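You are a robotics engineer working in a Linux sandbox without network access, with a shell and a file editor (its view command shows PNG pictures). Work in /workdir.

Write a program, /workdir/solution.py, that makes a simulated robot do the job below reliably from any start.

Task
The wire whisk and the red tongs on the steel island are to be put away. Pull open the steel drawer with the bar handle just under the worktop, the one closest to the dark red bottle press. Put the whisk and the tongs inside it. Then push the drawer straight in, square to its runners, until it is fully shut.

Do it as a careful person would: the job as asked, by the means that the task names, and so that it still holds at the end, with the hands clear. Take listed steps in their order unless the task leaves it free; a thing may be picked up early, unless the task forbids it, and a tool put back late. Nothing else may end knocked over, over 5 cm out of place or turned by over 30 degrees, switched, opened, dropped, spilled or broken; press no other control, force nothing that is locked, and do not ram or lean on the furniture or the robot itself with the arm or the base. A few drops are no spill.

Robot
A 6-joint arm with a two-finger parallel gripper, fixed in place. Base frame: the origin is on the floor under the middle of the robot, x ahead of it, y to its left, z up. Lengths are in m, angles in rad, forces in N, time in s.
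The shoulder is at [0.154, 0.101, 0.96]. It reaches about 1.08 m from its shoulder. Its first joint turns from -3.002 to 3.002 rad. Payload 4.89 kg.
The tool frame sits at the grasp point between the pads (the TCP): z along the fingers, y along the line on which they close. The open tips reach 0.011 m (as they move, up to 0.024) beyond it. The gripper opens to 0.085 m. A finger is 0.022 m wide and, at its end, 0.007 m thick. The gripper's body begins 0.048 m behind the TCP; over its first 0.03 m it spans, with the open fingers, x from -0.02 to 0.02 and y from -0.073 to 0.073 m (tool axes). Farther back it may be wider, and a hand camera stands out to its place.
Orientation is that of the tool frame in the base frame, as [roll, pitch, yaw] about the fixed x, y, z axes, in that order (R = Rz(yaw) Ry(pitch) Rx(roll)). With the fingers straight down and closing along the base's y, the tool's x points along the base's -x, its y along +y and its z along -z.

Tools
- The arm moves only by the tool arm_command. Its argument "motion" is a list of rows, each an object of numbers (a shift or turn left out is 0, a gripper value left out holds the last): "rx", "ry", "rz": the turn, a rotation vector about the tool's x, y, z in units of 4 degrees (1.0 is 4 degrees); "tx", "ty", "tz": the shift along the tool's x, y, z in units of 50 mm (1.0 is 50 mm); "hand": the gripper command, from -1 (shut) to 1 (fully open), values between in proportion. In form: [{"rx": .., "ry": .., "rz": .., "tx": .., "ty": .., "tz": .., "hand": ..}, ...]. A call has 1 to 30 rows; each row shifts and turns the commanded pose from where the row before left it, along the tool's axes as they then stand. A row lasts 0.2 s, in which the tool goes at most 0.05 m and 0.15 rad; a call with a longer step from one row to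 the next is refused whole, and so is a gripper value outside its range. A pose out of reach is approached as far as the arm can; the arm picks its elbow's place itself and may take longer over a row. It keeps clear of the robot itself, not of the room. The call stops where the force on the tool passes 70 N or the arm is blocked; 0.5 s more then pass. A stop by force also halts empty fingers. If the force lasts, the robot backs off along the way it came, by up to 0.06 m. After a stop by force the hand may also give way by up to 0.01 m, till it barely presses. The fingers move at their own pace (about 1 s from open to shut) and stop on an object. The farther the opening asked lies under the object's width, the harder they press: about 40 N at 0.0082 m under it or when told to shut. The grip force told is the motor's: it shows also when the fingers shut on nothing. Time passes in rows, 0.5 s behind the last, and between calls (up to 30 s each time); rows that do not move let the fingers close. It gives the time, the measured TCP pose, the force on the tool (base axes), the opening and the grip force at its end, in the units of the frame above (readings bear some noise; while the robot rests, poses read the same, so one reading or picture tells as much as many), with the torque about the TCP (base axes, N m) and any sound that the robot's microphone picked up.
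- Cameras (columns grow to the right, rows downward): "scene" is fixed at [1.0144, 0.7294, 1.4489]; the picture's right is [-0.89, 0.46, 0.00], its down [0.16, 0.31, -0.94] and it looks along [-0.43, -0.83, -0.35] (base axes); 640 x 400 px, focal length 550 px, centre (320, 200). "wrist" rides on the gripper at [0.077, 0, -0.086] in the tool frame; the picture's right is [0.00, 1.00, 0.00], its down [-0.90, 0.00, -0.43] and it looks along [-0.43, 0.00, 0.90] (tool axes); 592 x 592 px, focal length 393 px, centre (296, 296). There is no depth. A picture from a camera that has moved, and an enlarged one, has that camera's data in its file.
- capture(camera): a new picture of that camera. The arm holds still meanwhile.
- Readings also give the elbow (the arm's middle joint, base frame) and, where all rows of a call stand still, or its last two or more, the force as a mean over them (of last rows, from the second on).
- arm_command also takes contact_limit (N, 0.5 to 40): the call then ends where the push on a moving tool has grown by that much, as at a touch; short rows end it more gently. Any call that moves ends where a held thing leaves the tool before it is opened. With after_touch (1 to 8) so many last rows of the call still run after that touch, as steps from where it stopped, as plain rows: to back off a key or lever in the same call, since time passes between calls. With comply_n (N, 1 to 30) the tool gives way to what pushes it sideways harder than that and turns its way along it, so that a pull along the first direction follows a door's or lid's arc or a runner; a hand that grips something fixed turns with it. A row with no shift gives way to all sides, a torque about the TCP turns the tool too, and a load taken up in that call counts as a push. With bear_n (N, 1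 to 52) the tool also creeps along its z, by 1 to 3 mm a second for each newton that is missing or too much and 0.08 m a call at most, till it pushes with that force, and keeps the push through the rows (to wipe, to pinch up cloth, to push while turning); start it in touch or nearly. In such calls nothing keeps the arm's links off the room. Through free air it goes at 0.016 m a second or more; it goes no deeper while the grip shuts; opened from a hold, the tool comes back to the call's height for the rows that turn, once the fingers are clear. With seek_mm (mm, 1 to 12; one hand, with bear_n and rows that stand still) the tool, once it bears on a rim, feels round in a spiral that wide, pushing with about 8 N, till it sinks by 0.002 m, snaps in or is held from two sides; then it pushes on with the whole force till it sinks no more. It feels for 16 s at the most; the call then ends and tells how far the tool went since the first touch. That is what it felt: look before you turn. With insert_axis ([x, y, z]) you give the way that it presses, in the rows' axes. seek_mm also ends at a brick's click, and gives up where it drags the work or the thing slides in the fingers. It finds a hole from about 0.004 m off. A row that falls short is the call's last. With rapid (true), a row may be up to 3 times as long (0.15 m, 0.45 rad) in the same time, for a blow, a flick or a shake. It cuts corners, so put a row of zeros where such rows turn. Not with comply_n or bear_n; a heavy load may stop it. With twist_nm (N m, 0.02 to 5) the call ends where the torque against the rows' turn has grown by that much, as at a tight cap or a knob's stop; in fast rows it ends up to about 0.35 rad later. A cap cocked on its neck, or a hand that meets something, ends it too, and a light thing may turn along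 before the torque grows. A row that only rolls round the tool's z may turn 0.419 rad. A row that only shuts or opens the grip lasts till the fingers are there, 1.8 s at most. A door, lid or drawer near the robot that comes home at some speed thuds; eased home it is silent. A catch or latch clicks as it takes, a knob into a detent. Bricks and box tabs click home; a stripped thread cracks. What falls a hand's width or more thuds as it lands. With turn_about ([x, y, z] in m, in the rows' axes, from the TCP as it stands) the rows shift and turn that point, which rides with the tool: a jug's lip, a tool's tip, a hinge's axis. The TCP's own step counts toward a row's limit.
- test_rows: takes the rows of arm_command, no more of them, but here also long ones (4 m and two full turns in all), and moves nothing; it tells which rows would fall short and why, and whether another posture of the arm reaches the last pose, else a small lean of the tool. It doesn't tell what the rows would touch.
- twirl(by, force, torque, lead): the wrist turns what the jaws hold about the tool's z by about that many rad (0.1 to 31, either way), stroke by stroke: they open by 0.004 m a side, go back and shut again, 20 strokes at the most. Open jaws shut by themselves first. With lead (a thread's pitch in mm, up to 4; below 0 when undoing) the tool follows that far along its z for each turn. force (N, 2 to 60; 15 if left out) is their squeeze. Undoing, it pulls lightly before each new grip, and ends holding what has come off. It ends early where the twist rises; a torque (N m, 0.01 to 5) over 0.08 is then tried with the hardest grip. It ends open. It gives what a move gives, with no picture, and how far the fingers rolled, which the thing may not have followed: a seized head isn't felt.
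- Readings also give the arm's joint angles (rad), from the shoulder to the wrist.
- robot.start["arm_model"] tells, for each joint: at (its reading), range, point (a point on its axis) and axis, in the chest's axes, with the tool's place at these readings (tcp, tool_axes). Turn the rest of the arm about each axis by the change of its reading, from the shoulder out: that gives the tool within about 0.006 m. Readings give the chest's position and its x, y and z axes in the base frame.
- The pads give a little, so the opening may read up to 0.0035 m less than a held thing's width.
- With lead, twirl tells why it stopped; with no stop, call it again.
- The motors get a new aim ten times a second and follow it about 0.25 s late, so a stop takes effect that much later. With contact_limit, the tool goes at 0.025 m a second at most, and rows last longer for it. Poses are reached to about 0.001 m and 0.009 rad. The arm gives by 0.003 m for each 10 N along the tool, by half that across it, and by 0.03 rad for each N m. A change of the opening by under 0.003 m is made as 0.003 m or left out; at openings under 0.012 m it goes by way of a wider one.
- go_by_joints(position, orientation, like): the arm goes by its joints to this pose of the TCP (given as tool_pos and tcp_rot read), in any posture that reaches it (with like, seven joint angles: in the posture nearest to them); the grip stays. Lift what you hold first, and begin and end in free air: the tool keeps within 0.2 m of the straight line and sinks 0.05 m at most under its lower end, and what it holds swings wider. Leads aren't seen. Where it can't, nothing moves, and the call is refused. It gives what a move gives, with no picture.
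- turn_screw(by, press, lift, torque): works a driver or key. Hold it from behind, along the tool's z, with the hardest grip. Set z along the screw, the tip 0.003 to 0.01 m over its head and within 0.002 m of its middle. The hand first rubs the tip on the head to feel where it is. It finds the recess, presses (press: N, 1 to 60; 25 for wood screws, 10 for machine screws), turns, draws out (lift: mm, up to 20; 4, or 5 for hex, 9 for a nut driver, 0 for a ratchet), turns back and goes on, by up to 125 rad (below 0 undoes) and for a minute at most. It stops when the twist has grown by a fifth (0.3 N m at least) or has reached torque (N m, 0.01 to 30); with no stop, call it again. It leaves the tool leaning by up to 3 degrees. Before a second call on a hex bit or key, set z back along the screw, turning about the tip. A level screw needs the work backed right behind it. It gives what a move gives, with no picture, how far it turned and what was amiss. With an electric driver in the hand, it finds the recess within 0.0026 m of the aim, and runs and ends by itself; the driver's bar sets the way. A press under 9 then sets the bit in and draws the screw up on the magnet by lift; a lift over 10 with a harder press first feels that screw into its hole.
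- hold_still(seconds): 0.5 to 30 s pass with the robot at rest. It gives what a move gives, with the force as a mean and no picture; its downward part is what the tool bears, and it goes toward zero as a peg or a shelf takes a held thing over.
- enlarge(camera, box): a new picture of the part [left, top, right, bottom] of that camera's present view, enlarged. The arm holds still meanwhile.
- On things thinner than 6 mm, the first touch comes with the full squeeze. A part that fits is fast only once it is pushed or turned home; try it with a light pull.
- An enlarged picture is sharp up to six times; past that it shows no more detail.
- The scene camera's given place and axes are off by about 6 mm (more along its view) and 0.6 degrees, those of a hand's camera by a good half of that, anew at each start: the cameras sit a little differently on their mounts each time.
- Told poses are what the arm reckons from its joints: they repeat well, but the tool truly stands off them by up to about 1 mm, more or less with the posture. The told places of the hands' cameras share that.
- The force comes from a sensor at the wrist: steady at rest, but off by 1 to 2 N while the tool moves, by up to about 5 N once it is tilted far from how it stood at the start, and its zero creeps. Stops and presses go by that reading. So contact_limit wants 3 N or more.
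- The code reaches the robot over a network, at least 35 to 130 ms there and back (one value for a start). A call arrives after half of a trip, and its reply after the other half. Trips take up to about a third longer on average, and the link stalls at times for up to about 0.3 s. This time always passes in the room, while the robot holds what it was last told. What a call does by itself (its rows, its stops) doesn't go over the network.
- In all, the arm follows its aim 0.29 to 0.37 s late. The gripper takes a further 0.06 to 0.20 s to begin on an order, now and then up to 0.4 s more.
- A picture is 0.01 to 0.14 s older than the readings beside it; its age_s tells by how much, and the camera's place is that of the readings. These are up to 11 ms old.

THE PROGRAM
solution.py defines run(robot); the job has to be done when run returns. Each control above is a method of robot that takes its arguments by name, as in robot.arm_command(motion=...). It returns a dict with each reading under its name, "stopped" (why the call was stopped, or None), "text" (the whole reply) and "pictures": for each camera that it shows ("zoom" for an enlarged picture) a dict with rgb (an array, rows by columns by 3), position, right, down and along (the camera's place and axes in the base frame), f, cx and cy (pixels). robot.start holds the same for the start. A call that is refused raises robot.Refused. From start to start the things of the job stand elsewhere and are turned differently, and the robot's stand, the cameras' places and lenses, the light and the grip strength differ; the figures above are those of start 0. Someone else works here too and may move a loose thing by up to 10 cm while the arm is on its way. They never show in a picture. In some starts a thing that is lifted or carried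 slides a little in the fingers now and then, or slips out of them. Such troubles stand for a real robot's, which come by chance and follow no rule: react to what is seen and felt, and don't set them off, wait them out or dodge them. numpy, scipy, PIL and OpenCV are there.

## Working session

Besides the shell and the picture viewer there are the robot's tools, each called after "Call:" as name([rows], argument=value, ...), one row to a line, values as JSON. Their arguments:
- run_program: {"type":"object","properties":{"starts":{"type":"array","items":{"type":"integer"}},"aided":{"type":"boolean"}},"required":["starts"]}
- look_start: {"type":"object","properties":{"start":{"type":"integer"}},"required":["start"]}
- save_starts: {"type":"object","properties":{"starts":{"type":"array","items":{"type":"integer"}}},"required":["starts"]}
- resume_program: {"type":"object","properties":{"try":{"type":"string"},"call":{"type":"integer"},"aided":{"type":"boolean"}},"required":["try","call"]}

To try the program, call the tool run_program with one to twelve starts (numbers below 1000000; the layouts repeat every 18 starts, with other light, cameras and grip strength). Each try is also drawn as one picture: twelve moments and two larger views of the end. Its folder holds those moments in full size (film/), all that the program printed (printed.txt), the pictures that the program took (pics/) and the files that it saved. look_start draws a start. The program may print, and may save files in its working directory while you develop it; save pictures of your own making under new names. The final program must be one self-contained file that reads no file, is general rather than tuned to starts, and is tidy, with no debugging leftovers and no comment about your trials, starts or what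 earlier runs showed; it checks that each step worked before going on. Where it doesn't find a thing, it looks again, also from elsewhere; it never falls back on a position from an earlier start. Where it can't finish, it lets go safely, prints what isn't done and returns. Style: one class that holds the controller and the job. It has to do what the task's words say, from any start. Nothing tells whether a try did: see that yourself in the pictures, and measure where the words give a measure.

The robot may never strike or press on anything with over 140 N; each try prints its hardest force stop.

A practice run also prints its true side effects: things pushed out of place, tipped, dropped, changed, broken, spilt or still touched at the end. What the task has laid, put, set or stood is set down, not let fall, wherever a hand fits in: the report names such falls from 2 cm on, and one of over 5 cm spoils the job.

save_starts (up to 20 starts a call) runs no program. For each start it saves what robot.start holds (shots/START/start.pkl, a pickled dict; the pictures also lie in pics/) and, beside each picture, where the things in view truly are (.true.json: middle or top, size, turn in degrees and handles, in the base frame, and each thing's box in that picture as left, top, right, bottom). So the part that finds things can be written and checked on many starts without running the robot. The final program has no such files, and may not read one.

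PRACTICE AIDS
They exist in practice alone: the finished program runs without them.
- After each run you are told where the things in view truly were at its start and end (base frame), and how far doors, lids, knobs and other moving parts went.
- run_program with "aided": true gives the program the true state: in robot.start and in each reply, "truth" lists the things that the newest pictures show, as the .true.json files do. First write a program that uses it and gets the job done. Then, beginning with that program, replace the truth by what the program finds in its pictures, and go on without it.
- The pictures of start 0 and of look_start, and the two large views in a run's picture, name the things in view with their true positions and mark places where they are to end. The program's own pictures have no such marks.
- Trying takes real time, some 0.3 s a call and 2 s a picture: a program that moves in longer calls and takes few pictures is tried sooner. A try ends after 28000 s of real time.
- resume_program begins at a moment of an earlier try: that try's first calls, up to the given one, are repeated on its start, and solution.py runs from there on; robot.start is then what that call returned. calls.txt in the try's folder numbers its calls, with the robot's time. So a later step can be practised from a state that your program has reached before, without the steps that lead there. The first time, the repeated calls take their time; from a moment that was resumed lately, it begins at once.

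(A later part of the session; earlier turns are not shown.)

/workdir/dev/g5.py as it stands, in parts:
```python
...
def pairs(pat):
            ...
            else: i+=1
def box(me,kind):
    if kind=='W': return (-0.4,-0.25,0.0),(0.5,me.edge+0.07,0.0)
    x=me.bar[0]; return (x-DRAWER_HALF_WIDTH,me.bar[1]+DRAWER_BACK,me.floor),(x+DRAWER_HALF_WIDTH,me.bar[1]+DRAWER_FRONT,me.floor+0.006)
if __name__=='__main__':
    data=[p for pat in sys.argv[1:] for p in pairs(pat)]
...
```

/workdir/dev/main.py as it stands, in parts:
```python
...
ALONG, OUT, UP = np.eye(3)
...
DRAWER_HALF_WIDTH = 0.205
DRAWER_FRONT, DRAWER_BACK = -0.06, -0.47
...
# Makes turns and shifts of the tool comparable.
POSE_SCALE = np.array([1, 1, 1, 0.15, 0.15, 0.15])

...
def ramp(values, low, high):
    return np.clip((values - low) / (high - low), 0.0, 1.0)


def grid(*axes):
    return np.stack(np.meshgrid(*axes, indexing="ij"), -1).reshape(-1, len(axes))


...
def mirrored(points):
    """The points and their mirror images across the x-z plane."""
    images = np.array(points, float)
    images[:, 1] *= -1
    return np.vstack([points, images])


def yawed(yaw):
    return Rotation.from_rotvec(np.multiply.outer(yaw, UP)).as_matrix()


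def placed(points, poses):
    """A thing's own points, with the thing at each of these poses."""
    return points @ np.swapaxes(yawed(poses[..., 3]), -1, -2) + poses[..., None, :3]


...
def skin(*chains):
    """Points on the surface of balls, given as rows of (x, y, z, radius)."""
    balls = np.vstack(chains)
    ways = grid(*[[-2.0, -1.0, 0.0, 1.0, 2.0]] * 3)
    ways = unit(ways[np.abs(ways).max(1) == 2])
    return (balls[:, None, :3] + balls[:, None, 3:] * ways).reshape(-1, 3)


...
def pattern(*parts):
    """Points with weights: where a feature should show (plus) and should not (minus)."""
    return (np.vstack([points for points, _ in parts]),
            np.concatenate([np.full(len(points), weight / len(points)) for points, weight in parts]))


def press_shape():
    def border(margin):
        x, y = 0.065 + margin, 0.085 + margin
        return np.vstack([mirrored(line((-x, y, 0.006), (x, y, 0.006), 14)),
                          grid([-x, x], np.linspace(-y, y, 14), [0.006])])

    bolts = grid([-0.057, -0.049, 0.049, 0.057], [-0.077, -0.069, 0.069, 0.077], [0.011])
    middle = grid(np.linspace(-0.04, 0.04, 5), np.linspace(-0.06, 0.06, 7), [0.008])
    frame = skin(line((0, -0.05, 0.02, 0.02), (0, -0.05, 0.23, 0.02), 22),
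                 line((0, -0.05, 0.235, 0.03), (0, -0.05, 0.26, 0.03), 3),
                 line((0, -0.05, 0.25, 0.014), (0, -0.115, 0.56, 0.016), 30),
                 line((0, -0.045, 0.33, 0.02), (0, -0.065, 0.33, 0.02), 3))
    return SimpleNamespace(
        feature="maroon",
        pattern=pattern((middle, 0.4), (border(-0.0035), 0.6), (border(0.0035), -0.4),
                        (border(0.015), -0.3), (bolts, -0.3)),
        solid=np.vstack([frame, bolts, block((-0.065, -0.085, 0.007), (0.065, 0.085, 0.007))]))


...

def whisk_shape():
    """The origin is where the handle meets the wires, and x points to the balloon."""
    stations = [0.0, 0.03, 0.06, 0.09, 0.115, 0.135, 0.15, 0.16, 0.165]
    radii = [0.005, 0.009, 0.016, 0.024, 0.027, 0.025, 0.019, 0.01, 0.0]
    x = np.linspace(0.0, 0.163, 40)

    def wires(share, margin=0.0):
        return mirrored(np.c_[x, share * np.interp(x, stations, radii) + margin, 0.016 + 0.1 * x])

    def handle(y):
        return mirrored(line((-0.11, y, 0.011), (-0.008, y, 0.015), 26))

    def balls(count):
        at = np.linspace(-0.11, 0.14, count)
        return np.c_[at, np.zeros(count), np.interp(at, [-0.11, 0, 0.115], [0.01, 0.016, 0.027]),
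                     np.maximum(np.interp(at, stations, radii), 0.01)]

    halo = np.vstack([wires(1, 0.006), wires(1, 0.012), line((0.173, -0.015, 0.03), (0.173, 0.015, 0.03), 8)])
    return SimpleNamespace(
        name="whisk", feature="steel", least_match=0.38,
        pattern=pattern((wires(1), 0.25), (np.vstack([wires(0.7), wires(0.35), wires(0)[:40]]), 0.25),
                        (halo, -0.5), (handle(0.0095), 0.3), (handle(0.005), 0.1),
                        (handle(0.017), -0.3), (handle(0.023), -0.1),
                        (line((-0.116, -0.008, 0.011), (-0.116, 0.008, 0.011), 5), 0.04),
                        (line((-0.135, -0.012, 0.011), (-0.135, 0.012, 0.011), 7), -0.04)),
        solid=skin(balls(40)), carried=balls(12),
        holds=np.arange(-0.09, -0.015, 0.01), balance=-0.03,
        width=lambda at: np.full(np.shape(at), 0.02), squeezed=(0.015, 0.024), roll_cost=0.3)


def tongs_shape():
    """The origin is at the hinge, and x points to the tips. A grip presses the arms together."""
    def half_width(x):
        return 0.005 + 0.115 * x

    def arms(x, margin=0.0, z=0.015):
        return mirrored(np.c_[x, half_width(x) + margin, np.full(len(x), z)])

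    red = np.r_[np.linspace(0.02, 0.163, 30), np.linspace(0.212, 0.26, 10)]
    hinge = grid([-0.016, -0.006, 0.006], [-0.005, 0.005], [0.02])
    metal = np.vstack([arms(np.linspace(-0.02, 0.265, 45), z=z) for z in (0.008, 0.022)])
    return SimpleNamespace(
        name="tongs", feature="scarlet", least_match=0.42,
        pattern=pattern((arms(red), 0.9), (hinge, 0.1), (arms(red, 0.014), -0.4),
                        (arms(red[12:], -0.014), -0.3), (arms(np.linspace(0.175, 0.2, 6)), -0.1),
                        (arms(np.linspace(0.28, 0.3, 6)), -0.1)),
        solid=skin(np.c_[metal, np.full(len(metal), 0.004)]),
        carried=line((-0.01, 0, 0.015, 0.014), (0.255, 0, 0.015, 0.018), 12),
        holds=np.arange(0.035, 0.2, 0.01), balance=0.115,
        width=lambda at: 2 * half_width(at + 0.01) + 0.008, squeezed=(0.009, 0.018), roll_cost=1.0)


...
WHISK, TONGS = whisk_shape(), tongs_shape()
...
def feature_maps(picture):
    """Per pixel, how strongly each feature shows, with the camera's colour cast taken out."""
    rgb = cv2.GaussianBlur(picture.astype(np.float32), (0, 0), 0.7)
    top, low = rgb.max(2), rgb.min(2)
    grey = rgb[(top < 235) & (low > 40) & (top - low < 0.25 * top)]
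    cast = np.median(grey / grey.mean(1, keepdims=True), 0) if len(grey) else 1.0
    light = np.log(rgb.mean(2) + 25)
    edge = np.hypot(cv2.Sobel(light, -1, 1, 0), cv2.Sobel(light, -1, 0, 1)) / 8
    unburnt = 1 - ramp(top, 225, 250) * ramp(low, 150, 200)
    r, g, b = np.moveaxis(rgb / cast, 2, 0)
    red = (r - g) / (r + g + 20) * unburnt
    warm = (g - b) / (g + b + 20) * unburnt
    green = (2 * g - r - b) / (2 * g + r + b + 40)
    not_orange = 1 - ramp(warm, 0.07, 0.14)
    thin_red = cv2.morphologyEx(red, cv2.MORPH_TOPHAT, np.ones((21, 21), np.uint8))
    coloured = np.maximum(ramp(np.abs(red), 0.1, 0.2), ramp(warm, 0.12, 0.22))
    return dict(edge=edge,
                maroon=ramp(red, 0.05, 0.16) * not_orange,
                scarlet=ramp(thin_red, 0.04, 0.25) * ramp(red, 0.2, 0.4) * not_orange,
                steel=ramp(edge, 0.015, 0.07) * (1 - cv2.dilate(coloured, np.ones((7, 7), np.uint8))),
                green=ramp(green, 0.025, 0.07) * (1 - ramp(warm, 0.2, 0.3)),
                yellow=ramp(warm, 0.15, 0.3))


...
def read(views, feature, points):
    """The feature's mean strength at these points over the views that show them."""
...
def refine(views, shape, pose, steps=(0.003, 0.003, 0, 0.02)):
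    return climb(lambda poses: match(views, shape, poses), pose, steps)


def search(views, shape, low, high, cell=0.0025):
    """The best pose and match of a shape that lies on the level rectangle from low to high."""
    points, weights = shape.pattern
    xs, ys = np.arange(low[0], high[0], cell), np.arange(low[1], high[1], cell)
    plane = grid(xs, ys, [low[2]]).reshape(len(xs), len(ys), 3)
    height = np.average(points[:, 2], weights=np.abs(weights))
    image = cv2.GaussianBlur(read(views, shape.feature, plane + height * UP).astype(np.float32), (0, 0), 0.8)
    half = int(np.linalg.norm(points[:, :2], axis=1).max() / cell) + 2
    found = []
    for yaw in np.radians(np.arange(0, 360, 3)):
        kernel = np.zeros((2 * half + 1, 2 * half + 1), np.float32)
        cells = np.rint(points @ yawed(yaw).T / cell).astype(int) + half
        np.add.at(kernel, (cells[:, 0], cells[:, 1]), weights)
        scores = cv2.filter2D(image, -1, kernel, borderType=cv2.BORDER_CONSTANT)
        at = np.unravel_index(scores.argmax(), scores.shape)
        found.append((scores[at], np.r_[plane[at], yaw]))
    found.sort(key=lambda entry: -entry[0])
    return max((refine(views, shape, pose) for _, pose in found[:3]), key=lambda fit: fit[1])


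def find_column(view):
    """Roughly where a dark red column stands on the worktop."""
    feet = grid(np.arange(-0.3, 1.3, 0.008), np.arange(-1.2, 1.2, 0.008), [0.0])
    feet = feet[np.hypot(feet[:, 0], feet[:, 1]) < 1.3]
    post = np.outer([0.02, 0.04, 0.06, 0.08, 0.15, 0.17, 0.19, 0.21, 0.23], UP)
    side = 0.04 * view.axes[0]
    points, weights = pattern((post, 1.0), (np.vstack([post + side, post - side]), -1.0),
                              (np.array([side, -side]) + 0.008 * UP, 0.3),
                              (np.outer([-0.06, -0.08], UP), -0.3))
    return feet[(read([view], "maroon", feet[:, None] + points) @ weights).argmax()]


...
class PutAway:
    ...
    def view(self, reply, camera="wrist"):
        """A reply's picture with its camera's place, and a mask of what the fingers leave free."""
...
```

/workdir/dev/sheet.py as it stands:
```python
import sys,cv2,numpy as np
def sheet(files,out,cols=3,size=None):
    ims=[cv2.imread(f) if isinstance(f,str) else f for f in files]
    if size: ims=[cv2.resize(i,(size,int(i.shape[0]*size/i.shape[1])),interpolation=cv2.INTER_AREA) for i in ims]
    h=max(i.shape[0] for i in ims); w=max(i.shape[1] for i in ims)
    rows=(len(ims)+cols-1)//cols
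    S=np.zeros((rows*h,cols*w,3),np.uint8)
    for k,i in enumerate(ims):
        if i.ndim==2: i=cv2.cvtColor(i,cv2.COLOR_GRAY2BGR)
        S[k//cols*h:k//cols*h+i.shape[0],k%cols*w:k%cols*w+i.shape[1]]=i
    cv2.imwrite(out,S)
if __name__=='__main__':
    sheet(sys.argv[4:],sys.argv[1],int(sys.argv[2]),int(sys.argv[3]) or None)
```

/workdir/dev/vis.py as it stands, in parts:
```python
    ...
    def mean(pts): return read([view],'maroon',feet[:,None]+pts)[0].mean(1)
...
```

View /workdir/pics/s1.png

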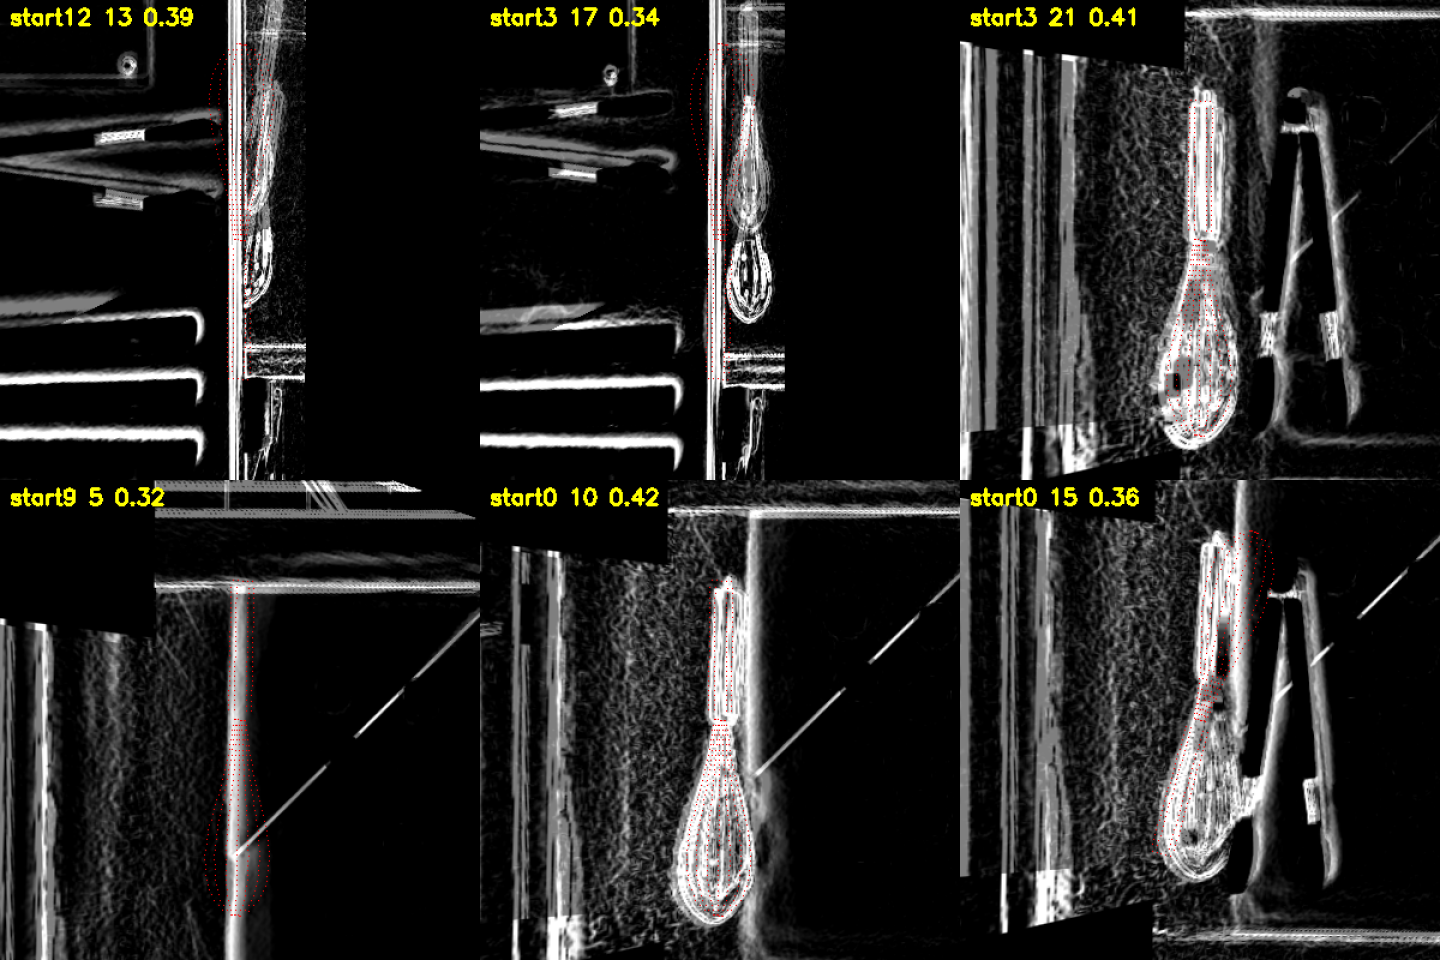

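```bash
cd /workdir/dev; cat > g7.py <<'E'
from g5 import *
import main,copy
from multiprocessing import Pool
data=[p for pat in ('014_*','011_*') for p in pairs(pat)]
stations = [0.0, 0.03, 0.06, 0.09, 0.115, 0.135, 0.15, 0.16, 0.165]
radii = [0.005, 0.009, 0.016, 0.024, 0.027, 0.025, 0.019, 0.01, 0.0]
def shape(wb=0.55,wh=0.45,hb=0.4,hh=0.3,ends=0.15,m=0.009):
    x=np.linspace(0,0.163,28)
    def wires(margin): return mirrored(np.c_[x,np.interp(x,stations,radii)+margin,0.016+0.1*x])
    b=grid(np.arange(0.002,0.165,0.005),np.arange(-0.028,0.0281,0.004)); b=b[np.abs(b[:,1])<=np.interp(b[:,0],stations,radii)]
    b=np.c_[b,0.016+0.1*b[:,0]]
    def handle(*ys): return mirrored(grid(np.linspace(-0.11,-0.008,18),ys,[0.013]))
    s=copy.copy(WHISK)
    s.pattern=pattern((b,wb),(np.vstack([wires(m),wires(m+0.006)]),-hb),(handle(0.0045,0.009),wh),(handle(0.009+m,0.015+m),-hh),
       (grid([-0.15,-0.14,-0.13],[-0.008,0,0.008],[0.011]),-ends),(grid([0.178,0.188,0.198],[-0.016,-0.008,0,0.008,0.016],[0.03]),-ends))
    return s
def feat(rgb,kind):
    rgb = cv2.GaussianBlur(rgb.astype(np.float32), (0, 0), 0.7); light=np.log(rgb.mean(2)+25)
    if kind=='hp':
        l2=light-cv2.GaussianBlur(light,(0,0),3); e=np.hypot(cv2.Sobel(l2,-1,1,0),cv2.Sobel(l2,-1,0,1))/8
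        return ramp(e,0.015,0.06)
    if kind=='hp2':
        l2=np.abs(light-cv2.GaussianBlur(light,(0,0),2)); return ramp(cv2.GaussianBlur(l2,(0,0),1),0.02,0.08)
def run1(a):
    i,kw,kind=a; d,n,k,me,replies=data[i]; views=[me.view(r) for r in replies]
    if kind:
        for v,r in zip(views,replies):
            mask=np.where(v.maps['edge']>0.016,v.maps['steel']/np.maximum(ramp(v.maps['edge'],0.015,0.07),1e-6),1)
            mask=cv2.erode(mask.astype(np.float32),np.ones((3,3),np.uint8))
            v.maps['steel']=(feat(r['pictures']['wrist']['rgb'],kind)*mask).astype(np.float32)
    p,q=search(views,shape(**kw),*box(me,k)); t=me.truth.get('whisk')
    if t is not None and (t[2]>-0.05)==(k=='W'):
        e=(p-t)[:3]@yawed(t[3]); return k,1,q,e[0]*1000,e[1]*1000,np.degrees((p[3]-t[3]+np.pi)%(2*np.pi)-np.pi)
    return k,0,q,0,0,0
if __name__=='__main__':
  cv2.setNumThreads(1)
  for kw,kind in eval(sys.argv[1]):
    with Pool(2) as P: res=P.map(run1,[(i,kw,kind) for i in range(len(data))])
    print(kw,kind)
    for k in 'WD':
        A=np.array([r[2:] for r in res if r[0]==k and r[1]]); B=np.array([r[2] for r in res if r[0]==k and not r[1]])
        print('  ',k,'present',np.sort(A[:,0])[[0,1,len(A)//2]],'absent',np.sort(B)[[-1,-2,len(B)//2]],'err min',A[:,1:].min(0),'max',A[:,1:].max(0))
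E
timeout 570 python g7.py "[({},None),({},'hp'),({},'hp2'),(dict(ends=0.22),'hp2')]"
```

```text
{} None
   W present [0.48 0.48 0.56] absent [0.43 0.43 0.39] err min [-10.33  -5.57  -0.81] max [5.79 0.92 2.62]
   D present [0.49 0.49 0.6 ] absent [0.37 0.36 0.34] err min [ -3.95 -10.76  -0.79] max [ 44.89   1.52 167.48]
{} hp
   W present [0.49 0.52 0.59] absent [0.43 0.41 0.38] err min [-9.86 -4.71 -0.27] max [8.4  0.41 2.42]
   D present [0.49 0.52 0.6 ] absent [0.4  0.39 0.33] err min [ -6.58 -10.55  -1.68] max [8.71 0.76 4.06]
{} hp2
   W present [0.47 0.54 0.59] absent [0.51 0.44 0.42] err min [-6.44 -6.93 -1.02] max [ 8.39 -0.46  2.67]
   D present [0.56 0.61 0.72] absent [0.39 0.38 0.34] err min [ -5.15 -10.26  -1.86] max [ 6.67 -0.47  3.32]
{'ends': 0.22} hp2
   W present [0.44 0.53 0.59] absent [0.48 0.44 0.41] err min [-6.84 -6.93 -1.02] max [ 8.67 -0.56  2.67]
   D present [0.56 0.61 0.72] absent [0.37 0.37 0.33] err min [ -5.4  -10.16  -1.76] max [ 6.73 -0.5   3.34]
```

```bash
cd /workdir/dev; cat > g8.py <<'E'
from g7 import *
from sheet import sheet
def one(i):
    d,n,k,me,replies=data[i]; t=me.truth.get('whisk'); present=t is not None and (t[2]>-0.05)==(k=='W')
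    views=[me.view(r) for r in replies]
    for v,r in zip(views,replies):
        mask=np.where(v.maps['edge']>0.016,v.maps['steel']/np.maximum(ramp(v.maps['edge'],0.015,0.07),1e-6),1)
        mask=cv2.erode(mask.astype(np.float32),np.ones((3,3),np.uint8))
        v.maps['steel']=(feat(r['pictures']['wrist']['rgb'],'hp2')*mask).astype(np.float32)
    lo,hi=box(me,k); S=shape(); p,q=search(views,S,lo,hi)
    xs,ys=np.arange(p[0]-0.2,p[0]+0.2,0.001),np.arange(p[1]-0.2,p[1]+0.2,0.001)
    plane=grid(xs,ys,[lo[2]+0.018]).reshape(len(xs),len(ys),3)
    im=cv2.cvtColor((read(views,'steel',plane)*255).astype(np.uint8),cv2.COLOR_GRAY2BGR)
    for a,w in zip(placed(S.pattern[0],p),S.pattern[1]):
        if w>0: cv2.circle(im,(int((a[1]-ys[0])*1000),int((a[0]-xs[0])*1000)),0,(0,0,255),-1)
    cv2.putText(im,f'{d[4:]} {n} {q:.2f} {p[:2]}',(8,20),0,.6,(0,255,255),2)
    return present,q,im
with Pool(2) as P: res=P.map(one,[i for i in range(len(data)) if data[i][2]=='W'])
ab=sorted([r for r in res if not r[0]],key=lambda r:-r[1]); pr=sorted([r for r in res if r[0]],key=lambda r:r[1])
sheet([r[2] for r in ab[:8:2]+pr[:2]],'/workdir/pics/s1.png',3,440)
E
python g8.py
```

```text
(no output)
```

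View /workdir/pics/s1.png

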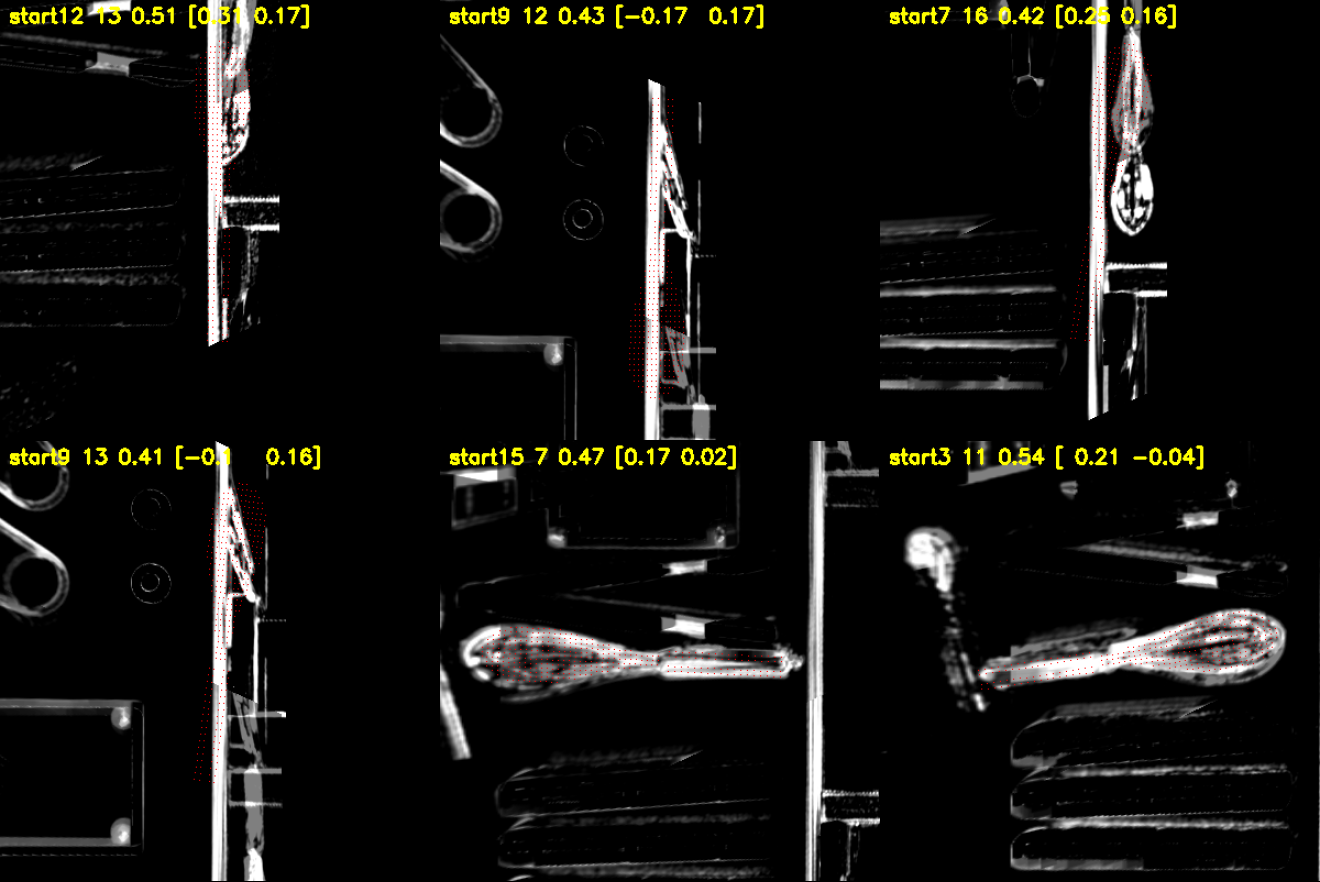

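```bash
cd /workdir; python - <<'E'
s=open('dev/main.py').read()
a=s.index("def whisk_shape"); b=s.index("def tongs_shape")
s=s[:a]+'''def whisk_shape():
    """The origin is where the handle meets the wires, and x points to the balloon."""
    def radius(x):
        return np.interp(x, [0.0, 0.03, 0.06, 0.09, 0.115, 0.135, 0.15, 0.16, 0.165],
                         [0.005, 0.009, 0.016, 0.024, 0.027, 0.025, 0.019, 0.01, 0.0])

    def handle(*offsets):
        return mirrored(grid(np.linspace(-0.11, -0.008, 18), offsets, [0.013]))

    def balls(count):
        x = np.linspace(-0.11, 0.14, count)
        return np.c_[x, np.zeros(count), np.interp(x, [-0.11, 0, 0.115], [0.01, 0.016, 0.027]),
                     np.maximum(radius(x), 0.01)]

    x, y = grid(np.arange(0.002, 0.165, 0.005), np.linspace(-0.028, 0.028, 15)).T
    wires = np.c_[x, y, 0.016 + 0.1 * x][np.abs(y) <= radius(x)]
    x, margin = grid(np.linspace(0, 0.163, 28), [0.009, 0.015]).T
    halo = mirrored(np.c_[x, radius(x) + margin, 0.016 + 0.1 * x])
    return SimpleNamespace(
        name="whisk", feature="wire", least_match=0.42,
        pattern=pattern((wires, 0.55), (halo, -0.4), (handle(0.0045, 0.009), 0.45), (handle(0.018, 0.024), -0.3),
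                        (grid([-0.15, -0.14, -0.13], [-0.008, 0, 0.008], [0.011]), -0.15),
                        (grid([0.178, 0.188, 0.198], np.linspace(-0.016, 0.016, 5), [0.03]), -0.15)),
        solid=skin(balls(40)), carried=balls(12),
        holds=np.arange(-0.09, -0.015, 0.01), balance=-0.03,
        width=lambda at: np.full(np.shape(at), 0.02), squeezed=(0.017, 0.024), roll_cost=0.3)


'''+s[b:]
s=s.replace('''    coloured = np.maximum(ramp(np.abs(red), 0.1, 0.2), ramp(warm, 0.12, 0.22))
''','''    coloured = np.maximum(ramp(np.abs(red), 0.1, 0.2), ramp(warm, 0.12, 0.22))
    plain = 1 - cv2.dilate(coloured, np.ones((7, 7), np.uint8))
''')
s=s.replace('''ramp(edge, 0.015, 0.07) * (1 - cv2.dilate(coloured, np.ones((7, 7), np.uint8))),
''','''ramp(edge, 0.015, 0.07) * plain,
                wire=ramp(detail, *WR) * plain,
''')
s=s.replace('''    unburnt = 1''','''    detail = cv2.GaussianBlur(np.abs(light - cv2.GaussianBlur(light, (0, 0), 2)), (0, 0), 1)
    unburnt = 1''')
s=s.replace("POSE_SCALE = np","WR = [0.02, 0.08]\nPOSE_SCALE = np",1)
a=s.index("def search("); b=s.index("def find_column")
s=s[:a]+'''def search(views, shape, low, high, cell=0.0025):
    """The best pose and match of a shape whose balance point is on the level rectangle from low to high."""
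    points, weights = shape.pattern
    points = points - shape.balance * ALONG
    half = int(np.linalg.norm(points[:, :2], axis=1).max() / cell) + 2
    xs, ys = (np.arange(low[i] - half * cell, high[i] + half * cell, cell) for i in (0, 1))
    plane = grid(xs, ys, [low[2]]).reshape(len(xs), len(ys), 3)
    height = np.average(points[:, 2], weights=np.abs(weights))
    image = cv2.GaussianBlur(read(views, shape.feature, plane + height * UP).astype(np.float32), (0, 0), 0.8)
    inner = np.s_[half:-half, half:-half]
    found = []
    for yaw in np.radians(np.arange(0, 360, 3)):
        kernel = np.zeros((2 * half + 1, 2 * half + 1), np.float32)
        cells = np.rint(points @ yawed(yaw).T / cell).astype(int) + half
        np.add.at(kernel, (cells[:, 0], cells[:, 1]), weights)
        scores = cv2.filter2D(image, -1, kernel)[inner]
        at = np.unravel_index(scores.argmax(), scores.shape)
        found.append((scores[at], np.r_[plane[inner][at] - shape.balance * yawed(yaw)[:, 0], yaw]))
    found.sort(key=lambda entry: -entry[0])
    return max((refine(views, shape, pose) for _, pose in found[:3]), key=lambda fit: fit[1])


'''+s[b:]
s=s.replace('''        feature="maroon",
''','''        feature="maroon", balance=0.0,
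''')
open('dev/main.py','w').write(s)
s=open('dev/g5.py').read()
a=s.index("def box"); b=s.index("if __name__")
s=s[:a]+'''def box(me,kind):
    if kind=='W': return (-0.4,-0.22,0.0),(0.5,me.edge-0.03,0.0)
    x=me.bar[0]; return (x-DRAWER_HALF_WIDTH+0.04,me.bar[1]+DRAWER_BACK+0.04,me.floor),(x+DRAWER_HALF_WIDTH-0.04,me.bar[1]+DRAWER_FRONT-0.02,me.floor+0.006)
'''+s[b:]
open('dev/g5.py','w').write(s)
E
cd dev; cat > g7.py <<'E'
from g5 import *
import main,time
from multiprocessing import Pool
data=[p for pat in sys.argv[2:] for p in pairs(pat)]
def run1(a):
    i,wr,th=a; th=WHISK if th=='whisk' else TONGS; d,n,k,me,replies=data[i]
    if wr: main.WR[:]=wr
    views=[me.view(r) for r in replies]; t0=time.process_time()
    p,q=search(views,th,*box(me,k)); t=me.truth.get(th.name)
    if t is not None and (t[2]>-0.05)==(k=='W'):
        e=(p-t)[:3]@yawed(t[3]); return k,1,q,e[0]*1000,e[1]*1000,np.degrees((p[3]-t[3]+np.pi)%(2*np.pi)-np.pi)
    return k,0,q,time.process_time()-t0,p[0],p[1]
if __name__=='__main__':
  cv2.setNumThreads(1)
  for wr,th in eval(sys.argv[1]):
    with Pool(2) as P: res=P.map(run1,[(i,wr,th) for i in range(len(data))])
    print(wr,th)
    for k in 'WD':
        A=np.array([r[2:] for r in res if r[0]==k and r[1]]); B=np.array([r[2:] for r in res if r[0]==k and not r[1]]+[[0,0,0,0]]*2)
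        print('  ',k,'present',np.sort(A[:,0])[[0,1,len(A)//2]],'absent',np.sort(B[:,0])[[-1,-2,len(B)//2]],B[B[:,0].argmax(),1:],'err min',A[:,1:].min(0),'max',A[:,1:].max(0))
E
timeout 570 python g7.py "[([.02,.08],'whisk'),([.015,.06],'whisk'),([.012,.045],'whisk'),(None,'tongs')]" '014_*' '011_*'
```

```text
[0.02, 0.08] whisk
   W present [0.47 0.56 0.6 ] absent [0.38 0.38 0.33] [ 1.23  0.2  -0.17] err min [-6.58 -6.98 -1.09] max [8.45 0.71 2.69]
   D present [0.61 0.62 0.72] absent [0.31 0.27 0.15] [0.87 0.26 0.06] err min [-5.27 -9.85 -1.73] max [ 6.82 -0.42  3.53]
[0.015, 0.06] whisk
   W present [0.56 0.63 0.7 ] absent [0.41 0.4  0.35] [ 1.3   0.2  -0.17] err min [-7.12 -6.47 -0.77] max [ 8.61 -0.15  2.59]
   D present [0.61 0.61 0.74] absent [0.35 0.3  0.21] [0.97 0.25 0.06] err min [-5.98 -9.48 -1.62] max [ 8.08 -0.54  4.71]
[0.012, 0.045] whisk
   W present [0.62 0.66 0.74] absent [0.45 0.45 0.39] [ 0.98  0.2  -0.17] err min [-7.03 -6.48 -0.74] max [9.94 0.66 2.61]
   D present [0.59 0.6  0.72] absent [0.35 0.32 0.19] [0.83 0.26 0.06] err min [-6.06 -9.81 -2.15] max [ 7.71 -0.29  4.6 ]
None tongs
   W present [0.61 0.62 0.89] absent [0 0 0] [0 0 0] err min [-7.52 -1.13 -1.04] max [-0.9   3.92  0.7 ]
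   D present [0.81 0.84 0.89] absent [0.13 0.12 0.  ] [ 0.57  0.01 -0.03] err min [-7.38 -1.6  -0.76] max [-1.09  4.69  0.89]
```

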